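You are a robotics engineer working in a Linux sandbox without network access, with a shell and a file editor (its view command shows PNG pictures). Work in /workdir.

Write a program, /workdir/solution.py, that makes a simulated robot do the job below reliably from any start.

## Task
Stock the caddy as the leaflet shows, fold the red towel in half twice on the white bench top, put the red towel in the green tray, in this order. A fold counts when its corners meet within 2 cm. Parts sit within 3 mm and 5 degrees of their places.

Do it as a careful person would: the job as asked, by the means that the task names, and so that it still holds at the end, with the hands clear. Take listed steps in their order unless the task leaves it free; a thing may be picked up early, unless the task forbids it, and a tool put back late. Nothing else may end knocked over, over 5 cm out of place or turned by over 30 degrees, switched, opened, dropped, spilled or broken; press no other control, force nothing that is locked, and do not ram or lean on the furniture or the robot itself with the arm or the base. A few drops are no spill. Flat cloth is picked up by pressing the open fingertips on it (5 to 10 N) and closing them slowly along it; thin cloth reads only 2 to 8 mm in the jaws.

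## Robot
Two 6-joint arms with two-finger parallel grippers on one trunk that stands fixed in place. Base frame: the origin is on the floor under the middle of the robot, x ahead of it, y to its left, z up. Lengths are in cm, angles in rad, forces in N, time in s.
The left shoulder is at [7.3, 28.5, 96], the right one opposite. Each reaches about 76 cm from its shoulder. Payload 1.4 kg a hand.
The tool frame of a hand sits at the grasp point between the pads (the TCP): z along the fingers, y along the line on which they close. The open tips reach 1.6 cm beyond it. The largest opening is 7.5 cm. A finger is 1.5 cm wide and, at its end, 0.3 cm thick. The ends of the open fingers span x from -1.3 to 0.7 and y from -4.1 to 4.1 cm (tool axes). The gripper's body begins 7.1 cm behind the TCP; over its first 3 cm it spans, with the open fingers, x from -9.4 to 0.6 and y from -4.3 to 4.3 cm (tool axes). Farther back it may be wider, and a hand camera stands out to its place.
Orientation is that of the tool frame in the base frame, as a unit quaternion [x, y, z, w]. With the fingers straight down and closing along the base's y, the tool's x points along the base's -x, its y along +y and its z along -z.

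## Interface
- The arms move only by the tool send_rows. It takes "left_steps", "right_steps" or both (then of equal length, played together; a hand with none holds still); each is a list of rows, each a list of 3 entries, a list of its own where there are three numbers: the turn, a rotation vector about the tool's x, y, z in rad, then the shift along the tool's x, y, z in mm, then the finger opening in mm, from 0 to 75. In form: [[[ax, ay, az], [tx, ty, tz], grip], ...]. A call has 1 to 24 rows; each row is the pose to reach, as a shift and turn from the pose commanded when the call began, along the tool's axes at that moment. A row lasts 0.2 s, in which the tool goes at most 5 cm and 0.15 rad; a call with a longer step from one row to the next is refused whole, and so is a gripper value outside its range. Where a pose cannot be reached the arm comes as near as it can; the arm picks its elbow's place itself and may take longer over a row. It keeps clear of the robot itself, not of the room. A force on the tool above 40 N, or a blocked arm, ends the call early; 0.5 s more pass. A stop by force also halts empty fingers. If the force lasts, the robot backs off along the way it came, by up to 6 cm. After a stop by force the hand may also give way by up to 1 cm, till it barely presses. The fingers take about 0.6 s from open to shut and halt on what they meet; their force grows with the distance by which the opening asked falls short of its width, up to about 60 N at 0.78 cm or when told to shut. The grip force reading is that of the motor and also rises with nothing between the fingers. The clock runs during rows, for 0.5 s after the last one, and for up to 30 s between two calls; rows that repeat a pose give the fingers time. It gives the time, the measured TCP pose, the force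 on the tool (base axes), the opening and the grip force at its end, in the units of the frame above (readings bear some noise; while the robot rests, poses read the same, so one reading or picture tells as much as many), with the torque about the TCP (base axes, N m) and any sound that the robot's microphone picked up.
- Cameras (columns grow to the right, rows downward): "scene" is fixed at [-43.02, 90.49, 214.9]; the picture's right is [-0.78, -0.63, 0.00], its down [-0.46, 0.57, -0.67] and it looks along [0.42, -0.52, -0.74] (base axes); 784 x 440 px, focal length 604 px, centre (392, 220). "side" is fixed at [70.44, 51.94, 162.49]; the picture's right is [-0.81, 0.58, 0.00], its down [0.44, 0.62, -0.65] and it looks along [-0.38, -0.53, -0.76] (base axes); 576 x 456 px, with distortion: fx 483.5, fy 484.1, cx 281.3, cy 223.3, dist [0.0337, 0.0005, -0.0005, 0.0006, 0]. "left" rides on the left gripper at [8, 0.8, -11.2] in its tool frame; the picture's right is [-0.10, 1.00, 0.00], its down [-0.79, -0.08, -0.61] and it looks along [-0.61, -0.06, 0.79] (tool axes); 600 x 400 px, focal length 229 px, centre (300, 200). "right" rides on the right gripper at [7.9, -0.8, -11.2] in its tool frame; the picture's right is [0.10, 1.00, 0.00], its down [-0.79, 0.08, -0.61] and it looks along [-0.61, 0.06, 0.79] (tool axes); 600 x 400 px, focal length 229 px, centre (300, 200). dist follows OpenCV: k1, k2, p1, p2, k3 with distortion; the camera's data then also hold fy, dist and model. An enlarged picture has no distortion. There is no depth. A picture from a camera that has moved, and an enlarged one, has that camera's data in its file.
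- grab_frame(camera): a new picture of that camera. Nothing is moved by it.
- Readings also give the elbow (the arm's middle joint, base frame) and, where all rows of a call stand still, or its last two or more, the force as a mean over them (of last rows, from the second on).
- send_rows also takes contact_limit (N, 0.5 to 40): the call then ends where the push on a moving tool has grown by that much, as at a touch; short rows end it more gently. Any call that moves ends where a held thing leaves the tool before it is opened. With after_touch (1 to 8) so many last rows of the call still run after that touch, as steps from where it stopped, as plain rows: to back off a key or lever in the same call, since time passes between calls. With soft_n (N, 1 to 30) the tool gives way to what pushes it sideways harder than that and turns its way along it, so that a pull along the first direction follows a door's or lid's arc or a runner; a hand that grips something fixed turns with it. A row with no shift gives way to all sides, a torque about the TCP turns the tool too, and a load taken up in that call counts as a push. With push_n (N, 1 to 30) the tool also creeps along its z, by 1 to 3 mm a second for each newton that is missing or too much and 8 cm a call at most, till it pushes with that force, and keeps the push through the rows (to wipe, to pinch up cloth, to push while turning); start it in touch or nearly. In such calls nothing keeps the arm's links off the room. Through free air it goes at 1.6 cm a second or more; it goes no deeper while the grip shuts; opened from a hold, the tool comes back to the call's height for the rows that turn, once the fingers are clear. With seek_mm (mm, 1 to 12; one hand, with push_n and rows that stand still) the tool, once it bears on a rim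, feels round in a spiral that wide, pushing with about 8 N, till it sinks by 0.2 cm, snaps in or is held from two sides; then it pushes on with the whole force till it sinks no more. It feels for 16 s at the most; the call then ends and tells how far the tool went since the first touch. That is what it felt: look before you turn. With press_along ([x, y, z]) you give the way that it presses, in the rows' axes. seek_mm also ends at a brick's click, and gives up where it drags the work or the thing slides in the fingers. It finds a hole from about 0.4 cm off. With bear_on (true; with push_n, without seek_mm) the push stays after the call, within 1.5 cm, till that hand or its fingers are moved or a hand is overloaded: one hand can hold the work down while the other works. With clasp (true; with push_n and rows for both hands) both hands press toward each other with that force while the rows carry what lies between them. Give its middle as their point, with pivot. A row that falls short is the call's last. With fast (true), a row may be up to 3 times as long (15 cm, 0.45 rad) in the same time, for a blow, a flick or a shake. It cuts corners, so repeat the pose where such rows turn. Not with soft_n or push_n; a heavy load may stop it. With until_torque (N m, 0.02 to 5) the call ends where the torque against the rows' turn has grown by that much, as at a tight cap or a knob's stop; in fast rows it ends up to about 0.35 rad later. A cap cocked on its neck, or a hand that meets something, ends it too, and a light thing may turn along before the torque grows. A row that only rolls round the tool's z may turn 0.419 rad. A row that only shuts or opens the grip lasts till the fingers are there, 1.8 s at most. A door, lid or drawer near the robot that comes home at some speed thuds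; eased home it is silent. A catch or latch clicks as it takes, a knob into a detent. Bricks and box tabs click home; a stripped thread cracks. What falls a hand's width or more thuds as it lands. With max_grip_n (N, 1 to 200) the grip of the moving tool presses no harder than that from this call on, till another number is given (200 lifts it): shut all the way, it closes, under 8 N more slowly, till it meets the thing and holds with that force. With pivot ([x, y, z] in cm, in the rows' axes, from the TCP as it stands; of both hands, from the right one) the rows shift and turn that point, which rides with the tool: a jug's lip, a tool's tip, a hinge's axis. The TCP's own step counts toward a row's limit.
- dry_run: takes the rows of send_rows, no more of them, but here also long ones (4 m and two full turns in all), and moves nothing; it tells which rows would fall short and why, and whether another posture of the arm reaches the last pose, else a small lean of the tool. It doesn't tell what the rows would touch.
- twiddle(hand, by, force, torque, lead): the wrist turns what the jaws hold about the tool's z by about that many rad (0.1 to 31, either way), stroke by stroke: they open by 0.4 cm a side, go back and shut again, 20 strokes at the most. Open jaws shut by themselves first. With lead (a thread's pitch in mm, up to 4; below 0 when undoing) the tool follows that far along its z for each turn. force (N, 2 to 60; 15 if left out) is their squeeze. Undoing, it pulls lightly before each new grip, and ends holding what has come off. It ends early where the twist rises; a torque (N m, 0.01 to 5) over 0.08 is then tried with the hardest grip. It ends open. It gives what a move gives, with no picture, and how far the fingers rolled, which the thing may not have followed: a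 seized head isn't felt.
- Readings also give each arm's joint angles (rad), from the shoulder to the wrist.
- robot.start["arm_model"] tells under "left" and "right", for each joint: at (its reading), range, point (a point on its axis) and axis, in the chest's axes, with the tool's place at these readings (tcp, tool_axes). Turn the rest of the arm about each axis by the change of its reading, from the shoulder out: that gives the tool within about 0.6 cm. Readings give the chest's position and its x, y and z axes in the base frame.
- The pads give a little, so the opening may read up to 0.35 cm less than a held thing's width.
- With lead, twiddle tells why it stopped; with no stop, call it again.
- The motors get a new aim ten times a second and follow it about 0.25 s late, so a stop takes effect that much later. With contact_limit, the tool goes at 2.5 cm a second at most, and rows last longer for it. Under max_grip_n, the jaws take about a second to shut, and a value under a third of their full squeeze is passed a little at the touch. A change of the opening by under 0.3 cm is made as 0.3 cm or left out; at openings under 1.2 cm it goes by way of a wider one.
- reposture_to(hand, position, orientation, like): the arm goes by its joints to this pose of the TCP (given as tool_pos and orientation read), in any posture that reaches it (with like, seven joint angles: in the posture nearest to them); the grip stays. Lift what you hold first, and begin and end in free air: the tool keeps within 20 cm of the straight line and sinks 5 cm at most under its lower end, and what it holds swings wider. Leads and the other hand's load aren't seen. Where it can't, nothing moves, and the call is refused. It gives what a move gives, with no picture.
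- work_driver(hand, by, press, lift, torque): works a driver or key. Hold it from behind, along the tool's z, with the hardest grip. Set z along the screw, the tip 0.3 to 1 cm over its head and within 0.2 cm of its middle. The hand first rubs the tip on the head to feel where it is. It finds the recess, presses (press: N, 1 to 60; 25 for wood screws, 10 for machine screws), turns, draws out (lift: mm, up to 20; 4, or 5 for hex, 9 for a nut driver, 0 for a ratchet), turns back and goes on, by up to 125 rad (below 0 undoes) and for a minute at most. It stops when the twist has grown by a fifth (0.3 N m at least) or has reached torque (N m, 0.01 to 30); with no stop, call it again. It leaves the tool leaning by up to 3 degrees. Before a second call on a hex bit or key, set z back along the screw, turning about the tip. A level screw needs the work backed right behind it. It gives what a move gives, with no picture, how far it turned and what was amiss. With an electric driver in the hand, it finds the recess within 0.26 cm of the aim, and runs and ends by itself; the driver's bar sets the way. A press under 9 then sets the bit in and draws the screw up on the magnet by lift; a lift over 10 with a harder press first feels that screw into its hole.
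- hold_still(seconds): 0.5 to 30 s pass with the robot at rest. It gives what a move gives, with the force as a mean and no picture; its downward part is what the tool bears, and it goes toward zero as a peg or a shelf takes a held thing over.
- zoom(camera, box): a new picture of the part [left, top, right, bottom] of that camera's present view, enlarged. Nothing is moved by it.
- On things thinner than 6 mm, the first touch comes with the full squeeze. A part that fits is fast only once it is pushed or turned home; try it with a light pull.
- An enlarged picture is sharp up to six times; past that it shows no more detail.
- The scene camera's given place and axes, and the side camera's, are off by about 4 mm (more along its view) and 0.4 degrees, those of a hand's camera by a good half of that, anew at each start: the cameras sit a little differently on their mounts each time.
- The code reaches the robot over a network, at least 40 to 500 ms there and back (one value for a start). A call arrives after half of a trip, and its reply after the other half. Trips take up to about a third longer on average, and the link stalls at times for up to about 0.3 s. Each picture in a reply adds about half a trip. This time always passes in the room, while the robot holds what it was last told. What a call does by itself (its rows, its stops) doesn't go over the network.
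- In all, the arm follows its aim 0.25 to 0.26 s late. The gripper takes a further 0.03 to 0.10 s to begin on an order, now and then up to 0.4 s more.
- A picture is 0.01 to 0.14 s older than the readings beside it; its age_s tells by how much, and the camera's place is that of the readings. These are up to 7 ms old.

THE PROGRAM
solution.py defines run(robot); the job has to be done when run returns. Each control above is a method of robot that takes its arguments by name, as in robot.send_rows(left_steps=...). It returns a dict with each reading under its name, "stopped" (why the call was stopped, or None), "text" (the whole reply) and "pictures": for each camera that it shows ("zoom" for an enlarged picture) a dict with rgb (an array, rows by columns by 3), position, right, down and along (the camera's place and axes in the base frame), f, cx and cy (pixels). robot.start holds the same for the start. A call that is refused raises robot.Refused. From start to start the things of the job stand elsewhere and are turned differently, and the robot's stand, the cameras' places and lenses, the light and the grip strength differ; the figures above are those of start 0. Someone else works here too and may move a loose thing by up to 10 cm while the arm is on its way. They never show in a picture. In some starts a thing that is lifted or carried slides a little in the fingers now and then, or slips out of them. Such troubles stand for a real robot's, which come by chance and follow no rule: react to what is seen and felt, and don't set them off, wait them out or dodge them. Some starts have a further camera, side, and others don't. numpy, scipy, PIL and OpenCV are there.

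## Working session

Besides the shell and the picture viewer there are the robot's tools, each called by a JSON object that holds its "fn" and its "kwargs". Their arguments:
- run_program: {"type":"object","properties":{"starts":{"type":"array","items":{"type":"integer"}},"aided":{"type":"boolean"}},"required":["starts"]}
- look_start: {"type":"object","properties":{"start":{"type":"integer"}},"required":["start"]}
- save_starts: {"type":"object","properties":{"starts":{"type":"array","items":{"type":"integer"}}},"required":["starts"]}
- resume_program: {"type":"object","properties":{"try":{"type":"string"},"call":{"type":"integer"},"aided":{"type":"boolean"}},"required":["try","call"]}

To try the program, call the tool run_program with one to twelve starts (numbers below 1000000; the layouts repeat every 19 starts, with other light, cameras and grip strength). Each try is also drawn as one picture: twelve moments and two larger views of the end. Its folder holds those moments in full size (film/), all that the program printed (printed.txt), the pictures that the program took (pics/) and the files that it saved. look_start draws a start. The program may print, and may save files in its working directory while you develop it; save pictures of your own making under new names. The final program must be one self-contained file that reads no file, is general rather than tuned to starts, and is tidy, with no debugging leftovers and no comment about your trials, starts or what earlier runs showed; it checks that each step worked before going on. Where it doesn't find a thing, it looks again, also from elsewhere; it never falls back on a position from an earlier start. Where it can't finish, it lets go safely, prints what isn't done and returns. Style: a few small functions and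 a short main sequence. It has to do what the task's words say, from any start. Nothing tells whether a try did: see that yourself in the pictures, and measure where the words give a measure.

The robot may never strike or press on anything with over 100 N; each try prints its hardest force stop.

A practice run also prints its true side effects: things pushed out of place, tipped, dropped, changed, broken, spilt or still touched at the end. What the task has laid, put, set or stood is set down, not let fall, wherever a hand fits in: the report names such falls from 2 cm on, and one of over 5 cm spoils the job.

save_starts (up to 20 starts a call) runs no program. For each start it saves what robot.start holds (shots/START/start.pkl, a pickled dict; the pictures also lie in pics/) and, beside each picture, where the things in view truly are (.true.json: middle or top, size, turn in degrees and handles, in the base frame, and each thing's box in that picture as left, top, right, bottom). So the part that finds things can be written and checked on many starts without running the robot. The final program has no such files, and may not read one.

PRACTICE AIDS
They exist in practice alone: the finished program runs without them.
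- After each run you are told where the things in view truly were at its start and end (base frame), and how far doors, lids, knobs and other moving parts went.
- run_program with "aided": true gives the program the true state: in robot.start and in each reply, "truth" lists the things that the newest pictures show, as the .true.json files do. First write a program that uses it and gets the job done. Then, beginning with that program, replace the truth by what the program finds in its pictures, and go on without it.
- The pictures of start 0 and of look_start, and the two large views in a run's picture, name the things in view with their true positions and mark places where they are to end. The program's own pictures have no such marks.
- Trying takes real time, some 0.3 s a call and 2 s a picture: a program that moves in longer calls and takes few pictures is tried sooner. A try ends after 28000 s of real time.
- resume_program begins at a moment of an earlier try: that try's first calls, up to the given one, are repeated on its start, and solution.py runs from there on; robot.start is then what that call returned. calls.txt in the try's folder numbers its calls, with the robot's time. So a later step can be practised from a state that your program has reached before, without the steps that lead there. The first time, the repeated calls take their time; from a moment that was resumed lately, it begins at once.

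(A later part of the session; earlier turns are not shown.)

```bash
cd /workdir; cat src/h_patch.py src/i_cloth.py src/k_main.py
```

```text
# ---------------------------------------------------------------- seeing the towel and the tray

LONG, SHORT = 41.7, 29.2


class Patch:
    """The outline, on a level over the bench, of a large thing near a place that has a colour. Near views count most."""

    def __init__(self, views, colour, level, middle, span=36):
        axis, shares, weights = np.linspace(-span, span, 601), [], []
        plan = grid(middle[0] + axis, middle[1] + axis, [BENCH + level])[:, :, 0]
        for view in views:
            uv = view.project(plan)
            shares.append(cv2.morphologyEx(view.sample(view.like(colour), uv), cv2.MORPH_CLOSE, np.ones((5, 5))))
            inside = np.clip(cv2.distanceTransform(np.uint8(view.clear(uv)), cv2.DIST_L2, 3) / 25 - 0.1, 0, 1)
            weights.append(inside ** 2 * (40 / norm(plan - view.T[:3, 3], axis=2)) ** 8)
        seen = np.sum(weights, 0)
        contours, _ = cv2.findContours(np.uint8(np.sum(np.multiply(shares, weights), 0) > 0.5 * seen), cv2.RETR_EXTERNAL, cv2.CHAIN_APPROX_NONE)
        j, i = max(contours, default=np.zeros((1, 1, 2), int),
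                   key=lambda ring: cv2.contourArea(ring) / (25 - min(cv2.pointPolygonTest(ring, (300, 300), True), 0)))[:, 0].T
        self.outline = plan[i, j, :2].astype(np.float32)
        self.area = cv2.contourArea(self.outline)
        if self.area < 8:
            raise Failed(f"the {colour} is not to be seen")
        self.whole = not ndimage.maximum_filter(seen < 0.02, 9, mode="constant", cval=True)[i, j].any()
        middle, size, yaw = cv2.minAreaRect(self.outline)
        self.middle, self.size = np.array(middle), np.array(sorted(size))
        self.yaw = (yaw + 90 * (size[1] > size[0]) + 90) % 180 - 90

    def measures(self, sides, slack):
        """Whether it is a rectangle with about these sides."""
        return bool((abs(self.size - sorted(sides)) < slack).all() and self.area > 0.86 * self.size.prod())

    def along(self, corner, way, distance):
        """The outline's point at a distance from a corner, most nearly in a direction."""
        off = self.outline - corner
        return self.outline[(unit(off) @ way - abs(norm(off, axis=1) - distance)).argmax()]

    def far_corner(self, side, ahead=1.0):
        """The corner away from the robot on the left or right, and the directions of its edges: back, and inward."""
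        tip = self.outline[(self.outline @ (ahead, side)).argmax()]
        back, inward = (unit(self.along(tip, way, 11) - self.along(tip, way, 1.5)) for way in ((-1, 0), (0, -side)))
        return tip, back, inward

    def corners(self, ahead):
        """The far pair (ahead is 1) or the near pair (-1) of an open towel's corners, for each hand."""
        return {hand: self.outline[(self.outline @ (ahead, side)).argmax()] for hand, side in SIDE.items()}

    def near_corners(self):
        """The ends of the side that faces the robot, for each hand."""
        ring = cv2.approxPolyDP(cv2.convexHull(self.outline), 1.2, True)[:, 0]
        k = (np.roll(ring, 1, 0) - ring)[:, 1].argmax()
        return {"left": ring[k - 1], "right": ring[k]}

    def likely_corners(self, tried):
        """The corners that are most likely the ends of a long side, for each hand, but for a pair that has been tried."""
        ring = cv2.approxPolyDP(cv2.convexHull(self.outline), 1.2, True)[:, 0]
        sharp = 1 + (unit(np.roll(ring, 1, 0) - ring) * unit(np.roll(ring, -1, 0) - ring)).sum(1)

        def promise(i, j):
            length, again = norm(ring[i] - ring[j]), norm(ring[[i, j]] - tried) < 9
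            beyond = norm(ring[[i, j]] - [FOOT[hand][:2, 3] for hand in SIDE], axis=1).max() > 66
            return length * (length < LONG + 2) - 30 * (again or beyond) + 6 * min(sharp[i], sharp[j], 1) + np.random.normal(0, 1.5)

        pairs = [(i, j) for i in range(len(ring)) for j in range(len(ring)) if ring[i, 1] > ring[j, 1]]
        return dict(zip(SIDE, ring[list(max(pairs, key=lambda pair: promise(*pair)))]))

    def depth(self, xy):
        """How far a place lies inside the outline."""
        return cv2.pointPolygonTest(self.outline, (float(xy[0]), float(xy[1])), True)


def bench_views(rig, hands):
    views = [rig.look(hand) for hand in hands]
    for view in views:
        hide_stock(rig, view, POCKETS)
    return views


def see_towel(rig, hand, level, middle):
    return Patch(bench_views(rig, [hand]), "towel", level, middle)


def overlook(rig, middle, hands):
    """Bring the hands' cameras over a place and park the other hand."""
    targets = {hand: np.r_[middle + (-4, 11 * SIDE[hand] * (len(hands) - 1)), BENCH] for hand in hands}
    rig.opening.update(left=7.5, right=7.5)
    travel(rig, {hand: viewpoint(hand, targets[hand], -0.4 * bearing(hand, targets[hand]), 8, 103) if hand in hands
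                 else parked(hand) for hand in SIDE})


def search(rig, colour, level, hands, places):
    """Look for a patch at these places in turn, and go on looking round it until all of it has been seen."""
    for middle in places:
        views = []
        try:
            for aside in ((0, 0), (6, 0), (-5, 0), (0, 7), (0, -7)):
                overlook(rig, np.clip(np.add(middle, aside), (28, -25), (62, 60)), hands)
                views += bench_views(rig, hands)
                patch = Patch(views, colour, level, middle)
                middle = patch.middle
                if patch.whole:
                    break
            if patch.area > 150:
                return patch
        except Failed:
            continue
    raise Failed(f"the {colour} is not to be seen")


def find_towel(rig, middle):
    return search(rig, "towel", 0.5, SIDE, [middle, (35, 15), (55, -10), (55, 25)])


def find_tray(rig):
    return search(rig, "tray", 3.5, ["left"], [(45, 40), (35, 55), (58, 25), (35, 15)])


def bench_edge(rig, y):
    """How far ahead the bench begins: at a straight border with the bare top behind it, or else under the robot's plate."""
    overlook(rig, np.array([32, y]), SIDE)
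    xs, borders = np.arange(20, 46, 0.2), []
    for view in map(rig.look, SIDE):
        uv = view.project(grid(xs, y + np.arange(-24, 25), [BENCH])[:, :, 0])
        tones, seen = view.sample(view.tones, uv), ndimage.minimum_filter1d(view.clear(uv), 13, 0)
        step = np.minimum(norm(ndimage.gaussian_filter1d(tones, 1.5, 0, order=1), axis=2), 0.04)
        borders.append(((step * seen)[:-6] * (norm(tones[6:], axis=2) < 0.4)).mean(1))
    border = np.max(borders, 0)
    return xs[border.argmax() * (border.max() > 0.012)]


# ---------------------------------------------------------------- handling cloth

def jaws(hand, xy, lift, yaw, tilt, lean=0.0, most=60):
    """The tool pose with the fingertips over a place, tilted as nearly so as reach and the robot's body allow; None if there is none."""
    tip = np.array([*xy[:2], BENCH + lift])
    for angle in sorted(range(-16, most + 1, 2), key=lambda angle: abs(angle - tilt)):
        T = tool((0, 0, 0), yaw, angle, lean)
        T = shifted(T, tip + UP * 0.6 * abs(np.sin(np.radians(angle))) - apply(T, (0, 0, 1.6)))
        if reachable(hand, T) and min(gap(apply(T, hand_points(hand, 4)), *box).min() for box in (PLATE, POST[hand])) > 2.5:
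            return T
    return None


def fingertips(hand, xy, lift, yaw, tilt=4, lean=0.0):
    """The same, with the yaw giving way toward the arm's own direction where it must."""
    toward = (bearing(hand, xy) - yaw + 180) % 360 - 180
    for share in np.arange(0, 1.01, 0.1):
        T = jaws(hand, xy, lift, yaw + share * toward, tilt, lean * (1 - share), 70 if abs(toward) * (1 - share) < 35 else 40)
        if T is not None:
            return T
    for turn in (20, -20, 40, -40, 60, -60):
        T = jaws(hand, xy, lift, yaw + turn, tilt)
        if T is not None:
            return T
    raise Failed(f"{np.round(xy)} is out of the {hand} hand's reach")


def tips(rig, hand):
    return apply(rig.at(hand), (0, 0, 1.6))


def at_spots(spots, lift):
    """The tool poses over each hand's spot, which is a place, a yaw and a tilt."""
    return {hand: fingertips(hand, xy, lift, yaw, tilt) for hand, (xy, yaw, tilt) in spots.items()}


def carry(rig, stages, speed):
    """Take the hands through their poses stage by stage."""
    stopped = rig.move({hand: [stage[hand] for stage in stages] for hand in stages[0]}, speed)
    if stopped:
        raise Failed(stopped)


def hover(rig, spots, opening):
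    """Bring each hand's open fingers over its spot; an idle hand gets out of the way."""
    rig.opening.update(dict.fromkeys(spots, opening))
    travel(rig, {**{hand: parked(hand) for hand in SIDE if rig.opening[hand]}, **at_spots(spots, 19)})
    carry(rig, [at_spots(spots, 6)], 15)


def press(rig, poses, depth):
    """Come down on the bench at these poses. The arms are soft: they aim below it, step by step, until it is well felt."""
    for up, speed in ((2.4, 7), (0.9, 3.5)):
        rig.move({hand: [shifted(T, UP * up)] for hand, T in poses.items()}, speed)
    free = {hand: rig.borne(hand) for hand in poses}
    for step in (0.9, depth / 3, depth / 3, depth / 3):
        light = [hand for hand in poses if rig.borne(hand) < free[hand] + 11]
        if not light or rig.shift(light, [-UP * step], 3.5):
            break


def gather(rig, poses, depth, drift=(0, 0, 0)):
    """Close the pressing fingertips slowly, the hands drifting so far for each cm of closing."""
    for _ in range(4):
        start = max(map(rig.width, poses))
        openings = [*np.arange(start - 0.5, 0.9, -0.5), 0]
        path = [pose(np.multiply(drift, start - max(width, 0.8))) for width in [start] + openings]
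        if not rig.send({hand: [way @ rig.read(hand) for way in path] for hand in poses}, openings, max_grip_n=200):
            break
        press(rig, {hand: raised(rig.at(hand), T[2, 3]) for hand, T in poses.items()}, depth)
    rig.grip(poses, [0])


def pinch(rig, spots, depth=1.8):
    """Pinch up the cloth at each hand's spot and lift it a little."""
    press(rig, at_spots(spots, 0), depth)
    gather(rig, at_spots(spots, 0), depth)
    rig.shift(spots, [UP * (depth + 2.5)], 7)
    if not all(map(rig.holds, spots)):
        raise Failed("the fingers hold no cloth")


def let_go(rig, hands, opening=3.0, back=(0, 0)):
    rig.grip(hands, list(np.linspace(0, opening, 4)[1:]))
    rig.shift(hands, [(*back, 4)], 6)
    rise(rig, hands)


def holding(hand, xy, lift, yaw, lean=0.0, spare=0.0):
    """A tool pose for carrying cloth, with the fingertips over a place and some reach to spare."""
    out = np.r_[spare * ray(bearing(hand, xy)), 0]
    tip, T = np.array([*xy[:2], BENCH + lift]) + out, tool((0, 0, 0), yaw, 4, lean)
    try:
        return shifted(within_reach(hand, shifted(T, tip - apply(T, (0, 0, 1.6))), pivot=tip), -out)
    except Failed:
        return fingertips(hand, xy, lift, yaw, 4, lean)


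def astride(hand, edge, inward, lean, opening, depth, lift):
    """The tool pose that leans toward an edge of cloth, with its lower fingertip that deep under the edge."""
    across = np.r_[inward * np.cos(np.radians(lean)), np.sin(np.radians(lean))]
    middle = np.r_[edge + inward * depth, lift] + across * (opening / 2 + 0.3)
    return fingertips(hand, middle[:2], middle[2], heading(inward) + 90 * SIDE[hand], 4, -SIDE[hand] * lean)


def nip(rig, hand, edge, inward, lean, opening):
    """Pin the cloth with one finger and sweep its edges up with the other."""
    poses = {hand: astride(hand, edge, inward, lean, opening, -1, 0)}
    press(rig, poses, 1.6)
    gather(rig, poses, 1.6, np.r_[inward * np.cos(np.radians(lean)), -0.6 * np.sin(np.radians(lean))] / 2)


def unhand(rig, hand, outward):
    """Let go of an edge that has been laid down, leaving the finger on the cloth's side where it is."""
    T = rig.read(hand)
    across = T[:3, 1] * np.sign(T[:2, 1] @ outward)
    way = np.r_[across[:2], abs(across[2])] / 2
    rig.send({hand: [shifted(T, way * w) for w in (0, 0.3, 1.2, 2.2, 2.2)]}, [1.3, 2.2, 3.2, 3.2])
    rig.shift([hand], [(*(outward * far), up) for far, up in ((2, 0.8), (4, 1.2), (5, 5))], 6)
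    rise(rig, [hand])


# ---------------------------------------------------------------- the job

def withdraw(rig):
    """Let go of whatever is still held and take the hands clear."""
    set_down(rig)
    rig.opening.update(left=7.5, right=7.5)
    travel(rig, {hand: parked(hand) for hand in SIDE})


def run(robot):
    rig, to_do = Rig(robot), ["stocking the caddy", "folding the towel", "putting the towel in the tray"]
    try:
        find_caddy(rig)
        calibrate(rig)
        stock_caddy(rig)
        to_do.pop(0)
        site = Site(rig)
        packet = fold_towel(rig, site)
        to_do.pop(0)
        lay_in_tray(rig, site, packet)
        print("Done: the caddy is stocked and the towel lies folded in the tray.")
    except (Failed, robot.Refused) as reason:
        print(f"Not done: {', '.join(to_do)}; {reason}.")
    with suppress(Failed, robot.Refused):
        withdraw(rig)
```

```bash
cd /workdir; cat src/c_rig.py src/e_survey.py; cat dev/e12.py dev/build.sh; ls dev/x*.py
```

```text
# ---------------------------------------------------------------- the robot

# What the pictures have to show: each arm's joint offsets, foot and camera mount; the fixed cameras' places;
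# the play that differs from one picture to the next; and the caddy's place and turn.
SPREAD = {"left": [0.015, 0.015, 0.015, 0.04, 0.03, 0.05] + [0.008] * 3 + [0.4] * 3 + [0.004] * 3 + [0.2] * 3,
          "scene": [0.007] * 3 + [0.4, 0.4, 0.8], "play": [0.003] * 3 + [0.07] * 3, "caddy": [5.0, 5.0, 10.0]}
SPREAD.update(right=SPREAD["left"], side=SPREAD["scene"])
ENDS = np.cumsum([len(v) for v in SPREAD.values()])
PART = {name: slice(end - len(SPREAD[name]), end) for name, end in zip(SPREAD, ENDS)}


class Calibration:
    """A Kalman filter for the gap between the readings and the truth, fed with pictures of the caddy."""

    def __init__(self, mounts):
        self.mounts = mounts
        self.errors = np.zeros(ENDS[-1])
        self.doubt = np.diag(np.concatenate(list(SPREAD.values())) ** 2)

    def reset(self, part, value=0.0):
        self.errors[PART[part]] = value
        self.doubt[PART[part]] = self.doubt[:, PART[part]] = 0
        self.doubt[PART[part], PART[part]] = np.diag(np.square(SPREAD[part]))

    def true_tool(self, hand, read, errors=None):
        e = (self.errors if errors is None else errors)[PART[hand]]
        q = joints(hand, read)
        return nudged(FOOT[hand], e[6:12]) @ forward(q + e[:6]) @ inv(FOOT[hand] @ forward(q)) @ read

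    def read_tool(self, hand, true):
        read = true
        for _ in range(3):
            read = read @ inv(self.true_tool(hand, read)) @ true
        return read

    def camera(self, name, read, errors=None):
        e = self.errors if errors is None else errors
        if name in SIDE:
            read = self.true_tool(name, read @ inv(self.mounts[name]), e) @ self.mounts[name]
        return nudged(read, e[PART[name]][-6:] + e[PART["play"]])

    def caddy(self, errors=None):
        x, y, yaw = (self.errors if errors is None else errors)[PART["caddy"]]
        return standing((x, y), yaw, BENCH + CADDY[2])

    def learn(self, view, guess=None, nudge=0.0):
        """Fit the pockets' rims, which may have been nudged, and learn from it. Returns the share of edges that fit."""
        def seen(errors):
            return inv(self.camera(view.camera, view.read, errors)) @ self.caddy(errors)

        self.reset("play")
        self.doubt[PART["caddy"], PART["caddy"]] += np.diag(np.square([nudge, nudge, 3 * nudge]))
        view.T, before = self.camera(view.camera, view.read), seen(self.errors)
        H = np.stack([twist(inv(before) @ seen(self.errors + d)) / 1e-4 for d in 1e-4 * np.eye(ENDS[-1])], 1)
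        prior = H @ self.doubt @ H.T
        x, left, share = fit_outline(view, rims_outline(POCKETS), self.caddy(), prior, 0.45, guess)
        if share > 0.3:
            gain = self.doubt @ H.T @ inv(prior)
            self.errors += gain @ x
            self.doubt -= gain @ (prior - left) @ gain.T
            view.T = self.caddy() @ inv(nudged(before, x))
            self.reset("play")
        return share


class Rig(Calibration):
    """The robot, moved and read in true poses."""

    def __init__(self, robot):
        self.robot, self.now, self.lenses = robot, robot.start, robot.start["pictures"]
        super().__init__({hand: inv(self.read(hand)) @ camera_pose(self.lenses[hand]) for hand in SIDE})
        self.opening = {hand: 7.5 for hand in SIDE}
        self.whites = {}

    def read(self, hand):
        return pose(self.now[hand + "_tool_pos"], Rotation.from_quat(self.now[hand + "_orientation"]).as_matrix())

    def at(self, hand):
        return self.true_tool(hand, self.read(hand))

    def width(self, hand):
        return self.now[hand + "_width"]

    def borne(self, hand):
        return self.now[hand + "_ft_force"][2]

    def holds(self, hand):
        return self.opening[hand] == 0 and self.width(hand) > 0.1

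    def send(self, paths, openings=None, **options):
        """Play each hand's poses, the first being where it is. Returns why it stopped, if it did.

        Rows count from the last command, so whatever the arm hangs behind that is made up for on the way.
        """
        rows = {}
        for hand, path in paths.items():
            grips = [self.opening[hand]] * len(path) if openings is None else openings
            rows[hand + "_steps"] = [row(twist(inv(path[0]) @ T), grip) for T, grip in zip(path[1:], grips)]
            self.opening[hand] = grips[-1]
        self.now = self.robot.send_rows(**rows, **options)
        return self.now["stopped"]

    def route(self, goals, speed, by_joints):
        """Each hand's poses row by row, and for each row how many of the goals are behind it."""
        paths, passed = {hand: [self.read(hand)] for hand in goals}, [0]
        for k, targets in enumerate(zip(*goals.values())):
            legs = {hand: leg(hand, paths[hand][-1], self.read_tool(hand, T), by_joints) for hand, T in zip(goals, targets)}
            steps = np.array([twist(inv(at(t)) @ at(t + 0.1)) for at in legs.values() for t in np.arange(10) / 10])
            count = int(10 * max(norm(steps[:, :3], axis=1).max() / 0.13, norm(steps[:, 3:], axis=1).max() * 5 / speed))
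            for hand, at in legs.items():
                paths[hand] += [at(t) for t in np.linspace(0, 1, count + 2)[1:]]
            passed += [k] * count + [k + 1]
        return {hand: path[:25] for hand, path in paths.items()}, passed[:25]

    def move(self, goals, speed=18.0, by_joints=False):
        """Take the hands through their true poses together, in straight lines or joint by joint. Returns what stopped them."""
        laden = [hand for hand in goals if self.opening[hand] == 0]
        for _ in range(20):
            paths, passed = self.route(goals, speed, by_joints)
            stopped = self.send(paths)
            misses = np.max([[apart(self.read(hand), T) for T in path] for hand, path in paths.items()], 0)
            if stopped and ("left the tool" not in stopped or not all(map(self.holds, laden))):
                return stopped
            fell_short = not stopped and misses[-1] > 4
            if fell_short and by_joints and misses[0] < 1:
                break
            by_joints = by_joints or fell_short
            goals = {hand: poses[passed[misses[:-1].argmin() if stopped or fell_short else -1]:] for hand, poses in goals.items()}
            if not any(goals.values()):
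                return None
        return "the way is blocked"

    def shift(self, hands, offsets, speed):
        """Take the hands through these offsets from where they are."""
        return self.move({hand: [shifted(self.at(hand), by) for by in offsets] for hand in hands}, speed)

    def grip(self, hands, openings, **options):
        return self.send({hand: [np.eye(4)] * (len(openings) + 1) for hand in hands}, openings, **options)

    def picture(self, camera, points):
        lens = self.lenses[camera]
        size = np.array(lens["rgb"].shape[1::-1])
        if points is None and camera in SIDE:
            return self.robot.grab_frame(camera=camera)["pictures"][camera]
        box = [0, 0, *(size - 1)]
        if points is not None:
            read = self.read(camera) @ self.mounts[camera] if camera in SIDE else camera_pose(lens)
            p = apply(inv(self.camera(camera, read)), points).reshape(-1, 3)
            uv = np.clip([lens["cx"], lens["cy"]] + lens["f"] * p[:, :2] / np.maximum(p[:, 2:], 0.5), 0, size)
            half = size / 2 * np.clip((np.ptp(uv, axis=0) / size).max() * 1.1, 0.2, 0.99)
            middle = np.clip((uv.min(0) + uv.max(0)) / 2, half + 0.5, size - half - 0.5)
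            box = [*(middle - half), *(middle + half)]
        return self.robot.zoom(camera=camera, box=[float(v) for v in box])["pictures"]["zoom"]

    def look(self, camera, points=None):
        """A picture from a camera that is at rest, enlarged round the points if any are given."""
        if camera in SIDE and joints(camera, self.read(camera))[2] < 0.9:
            self.now = self.robot.hold_still(seconds=2)
        for _ in range(4):
            picture = self.picture(camera, points)
            if camera not in SIDE or apart(self.read(camera) @ self.mounts[camera], camera_pose(picture), 25) < 0.2:
                break
            self.now = self.robot.hold_still(seconds=1)
        return self.view(camera, picture)

    def view(self, camera, picture):
        view = View(camera, picture, self.camera(camera, camera_pose(picture)), self.whites.get(camera))
        self.whites[camera] = view.white
        if camera in SIDE:
            view.hide_hand(inv(self.mounts[camera]), self.width(camera))
        return view


def row(step, opening):
    return [step[:3].tolist(), (10 * step[3:]).tolist(), 10 * float(opening)]


def leg(hand, start, end, by_joints):
    """The way from one pose to another, which leans if the joints' ranges call for that, as a function of its share done."""
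    with suppress(Failed):
        end = within_reach(hand, end, slacks=[0.03])
    if not by_joints:
        step = twist(inv(start) @ end)
        return lambda t: nudged(start, t * step)
    a, b = joints(hand, start), joints(hand, end)
    return lambda t: FOOT[hand] @ forward(a + t * (b - a))


# ---------------------------------------------------------------- looking about

TRAVEL = 98.0


def bearing(hand, place):
    return heading(np.subtract(place[:2], FOOT[hand][:2, 3]))


def viewpoint(hand, target, turn, tilt, z):
    """A tool pose at height z whose camera has the target ahead of the fingers, turned and tilted as near as can be."""
    for aside in [*np.linspace(turn, 0, 5), *SIDE[hand] * np.array([20, -20, 40, -40, 60, -60])]:
        for more in range(tilt, tilt + 35 if aside else 70, 4):
            yaw = bearing(hand, target) + aside
            T = tool((0, 0, z), yaw, more)
            eye = apply(T, (8, 0, -11.2))
            ahead = (eye[2] - target[2]) * np.tan(np.radians(more + 13))
            T = shifted(T, [*(target[:2] - ahead * ray(yaw) - eye[:2]), 0])
            if reachable(hand, T):
                return T
    raise Failed(f"the {hand} hand finds no place from which to see {np.round(target)}")


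def rise(rig, hands):
    """Go straight up, clear of everything."""
    low = {hand: rig.at(hand) for hand in hands if rig.at(hand)[2, 3] < TRAVEL - 2.5}
    return low and rig.move({hand: [raised(T, min(T[2, 3] + up, TRAVEL)) for up in (3, 7, 30)] for hand, T in low.items()}, 15)


def travel(rig, goals):
    """Go over everything to these poses; hands that are in each other's way draw back and go one by one."""
    stopped = rise(rig, goals) or rig.move({hand: [T] for hand, T in goals.items()}, 22, by_joints=True)
    if stopped and len(goals) > 1:
        for hand in goals:
            travel(rig, {hand: parked(hand)})
        return any([travel(rig, {hand: T}) for hand, T in goals.items()])
    return stopped


def parked(hand):
    return tool((24, 40 * SIDE[hand], 102), 25 * SIDE[hand], 15)


def seat(rig, name, z=-POCKET_DEPTH):
    """The pose of a thing in its pocket, or with its foot at some other height over the rim."""
    return rig.caddy() @ pose((*POCKETS[name][:2], z))


def caddy_bounds(rig, scale=1.0):
    return apply(rig.caddy(), scale * grid([-9.5, 9.5], [-11, 11], [0]).reshape(-1, 3))


def find_caddy(rig, filled=()):
    """Search the bench for the caddy: with the cameras as they stand, then from other places."""
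    for place in (None, (50, -35), (50, 0), (65, -45), (38, -30)):
        if place:
            target = np.array([*place, BENCH])
            travel(rig, {"left": parked("left"), "right": viewpoint("right", target, 0, 15, 101)})
        for camera in [camera for camera in ("scene", "side", "right") if camera in rig.lenses]:
            view = rig.look(camera)
            for yaws in (range(-24, 25, 6), range(30, 331, 6)):
                T, score = search_caddy(view, filled, (52, -12), 42, yaws)
                if score > 0.45:
                    return rig.reset("caddy", [*T[:2, 3], heading(T[:, 0])])
    raise Failed("the caddy is not to be seen")


def hide_stock(rig, view, filled):
    for name in filled:
        view.hide(hull(name, seat(rig, name), 0.2, POCKET_DEPTH))


def learn_from_caddy(rig, camera, filled=(), scale=1.0):
    """Find the caddy in a new picture, whose camera may look some degrees too high or low, and learn from it."""
    view = rig.look(camera, caddy_bounds(rig, scale))
    eye, best = view.T, (-1.0, None)
    for nod in np.radians([0, 2.5, -2.5, 5, -5, 7.5, -7.5]):
        view.T = eye @ pose(turn=(nod, 0, 0))
        T, score = search_caddy(view, filled, rig.caddy()[:2, 3], 8, heading(rig.caddy()[:, 0]) + np.arange(-10.5, 11, 1.5))
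        best = max(best, (score, eye @ inv(view.T) @ T), key=lambda option: option[0])
        if score > 0.6:
            break
    view.T = rig.caddy() @ inv(best[1]) @ eye
    hide_stock(rig, view, filled)
    return best[0] > 0.3 and rig.learn(view, best[1]) > 0.3


def calibrate(rig):
    """Look at the caddy from several sides with each hand, to learn where the hands and cameras truly are."""
    views = {"right": [(0, 22, 97), (50, 18, 95), (15, 40, 95), (-35, 25, 96), (65, 30, 97)],
             "left": [(0, 40, 100), (-28, 45, 97), (-15, 30, 103)]}
    for hand, other in (("right", "left"), ("left", "right")):
        learnt = 0
        for turn, tilt, z in views[hand] + [(turn + 10, tilt, z + 4) for turn, tilt, z in views[hand]]:
            if learnt < len(views[hand]):
                travel(rig, {hand: viewpoint(hand, rig.caddy()[:3, 3], turn, tilt, z), other: parked(other)})
                learnt += learn_from_caddy(rig, hand, scale=1.0 if learnt else 1.7)
        if not learnt:
            raise Failed(f"the {hand} hand's camera does not find the caddy")
    travel(rig, {hand: parked(hand) for hand in SIDE})
    for camera in set(rig.lenses) - set(SIDE):
        learn_from_caddy(rig, camera)


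def survey(rig, names):
    """Where these things stand on the bench: seen from before the caddy, and from elsewhere if need be."""
    places = grid(np.arange(16, 74, 0.5), np.arange(-72, 12, 0.5), [BENCH]).reshape(-1, 3)
    places = places[gap(places, rig.caddy(), CADDY[:2], 0, 0) > 0.5, :2]
    views, found = [], {}
    for spots in ([(-20, 19), (-21, 1), (-20, -16)], [(-7, -20), (-14, -6), (-6, 22)], [(-26, -12), (-26, 14), (-12, 32)]):
        for spot in spots:
            target = np.r_[np.maximum(rig.caddy()[:2, 3] + spot, [24, -60]), BENCH]
            travel(rig, {"right": viewpoint("right", target, -0.6 * bearing("right", target), 8, 100)})
            views.append(rig.look("right"))
        for name in sorted(names, key=lambda name: name == "grey"):
            if found.get(name, (None, 0))[1] < 0.8:
                T, score = found[name] = search_item(views, name, places)
                places = places[norm(places - T[:2, 3], axis=1) > 3.5] if score >= 0.8 else places
        if min(score for _, score in found.values()) >= 0.8:
            break
    return {name: T for name, (T, score) in found.items() if score > 0.55}
def tcorn(rig):
    t=[t for t in rig.now.get('truth') or [] if t['name']=='red towel']
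    if t: rig.tw=t[0]
    return apply(rig.off,rig.tw['own_corners']) if hasattr(rig,'tw') else np.zeros((4,3))
def spread_of(C): return max(norm((a-b)[:2]) for a in C for b in C)
def rel(C): return ' '.join('(%.1f %.1f %.1f)'%(*(c-C.mean(0))[:2],c[2]-74) for c in C)
def report(rig,tag):
    C=tcorn(rig);rig.say(tag,'w',rig.width('left'),rig.width('right'),' | '.join(' '.join('%.1f'%v for v in c) for c in C),getattr(rig,'tw',{}).get('lies_open'),getattr(rig,'tw',{}).get('top_z'),'tips',*[tips(rig,h).round(1) for h in SIDE if rig.opening[h]<7.4]);return C
def stage(fn):
    f=globals()[fn]
    def g(rig,*a,**k):
        rig.tag=fn;rig.say('>',fn)
        try: r=f(rig,*a,**k)
        except Failed as e: report(rig,'FAIL %s %s'%(fn,e));raise
        C=report(rig,'<'+fn);rig.tag='after '+fn
        if fn=='fold_open': rig.say('F1',rig.var,(C[1]-C[0]).round(1),(C[2]-C[3]).round(1));zooms(rig,C,'zoom1')
        if fn=='fold_strip': rig.say('F2 %.1f'%spread_of(C),rel(C),'dT',(C[2:].mean(0)-C[:2].mean(0))[:2])
        if fn=='lay_in_tray': rig.say('END %.1f'%spread_of(C),rel(C),'K',C.mean(0)[:2]-rig.trayc)
        return r
    globals()[fn]=g
def zooms(rig,C,tag): pass
for fn in ('spread','fetch','fold_open','fold_strip','lay_in_tray'): stage(fn)
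def _ft(r,rig,middle):
    C=tcorn(rig);rig.say('SEE area %.0f'%r.area,r.size,'yaw %.1f'%r.yaw,r.middle,r.whole,'flat',lies_flat(r,1.2),[round(float(norm(r.corners(1)[h]-r.corners(-1)[h])),1) for h in SIDE],'far',*[r.far_corner(s)[0]-C[k,:2] for s,k in((1,1),(-1,2))])
wrap('find_towel',None,_ft)
wrap('find_tray',None,lambda r,rig:rig.say('TRAY',r.middle-rig.trayc,r.size,round(r.yaw,1),r.whole))
wrap('bench_edge',_tag('edge'),lambda r,rig,y:rig.say('EDGE',round(r,1),round(rig.B[0]-37.5,1)))
def _pb(rig,spots,*a):
    C=report(rig,'  prepinch')
    if rig.tag=='spread': rig.say('  aim',[round(float(np.degrees(np.arcsin(-rig.at(h)[2,0])))) for h in spots],*[(int(k),v[0]-C[k,:2]) for v in spots.values() for k in [norm(C[:,:2]-v[0],axis=1).argmin()]])
    elif rig.tag=='fold_open': rig.say('  aim',*[round(float((spots[h][0]-C[k,:2])@unit(np.array([1,-1])*(C[1]-C[2])[[1,0]])),2) for h,k in(('left',1),('right',2))])
wrap('pinch',_pb,lambda r,rig,*a:report(rig,'  pinched'))
wrap('nip',lambda rig,hand,edge,inward,*a:rig.say('  nip',edge,inward,'rel',edge-tcorn(rig)[:,:2][2]),lambda r,rig,*a:report(rig,'  nipped'))
def _cb(r,rig,stages,speed):
    if speed!=5 and speed!=15: report(rig,'  carried')
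wrap('carry',None,_cb)
def _p0(rig,poses,depth): rig.trace=lambda:' '.join('%.1f/%.0f'%(tips(rig,h)[2]-74,rig.borne(h)) for h in poses);rig.traced=[]
def _p1(r,rig,poses,depth): rig.trace=None;rig.say('  press',*poses,' | '.join(rig.traced[1:]))
wrap('press',_p0,_p1)
wrap('lay_end',lambda rig,end,inward:rig.say('  target',end-tcorn(rig)[1,:2],inward))
def _cal(r,rig):
    s=layout(rig.robot);i=ST.index(s) if s in ST else s
    rig.var=variant(i);VAR.update(rig.var)
    rig.off=rig.caddy()@inv(standing(np.add(TAB[s]['B'],[-8.5,-37.5]),0,77));rig.say('layout',s,VAR,rig.off[:2,3])
    rig.B=apply(rig.off,[*TAB[s]['B'],74])[:2];rig.trayc=rig.B+[-17,36]
wrap('calibrate',_tag('cal'),_cal)
def _st(r,rig): rig.say('STOCKED');rig.extra=dict(off=rig.off);rig.tag='start'
wrap('stock_caddy',None,_st)
wrap('withdraw',lambda rig:rig.say('DONE'))
ST=[18,2,1,5,10,9,13,16,17,7,0,15]
def variant(i): return dict(early=[0,55,70][i%3])
#!/bin/bash
# build.sh [extra dev files...]
cd /workdir; cat src/[a-y]_*.py "$@" > solution.py; python3 -m py_compile solution.py && wc -l solution.py
dev/x0.py
dev/x1.py
dev/x2.py
dev/x2a.py
dev/x3.py
dev/x4.py
dev/xlog.py
```

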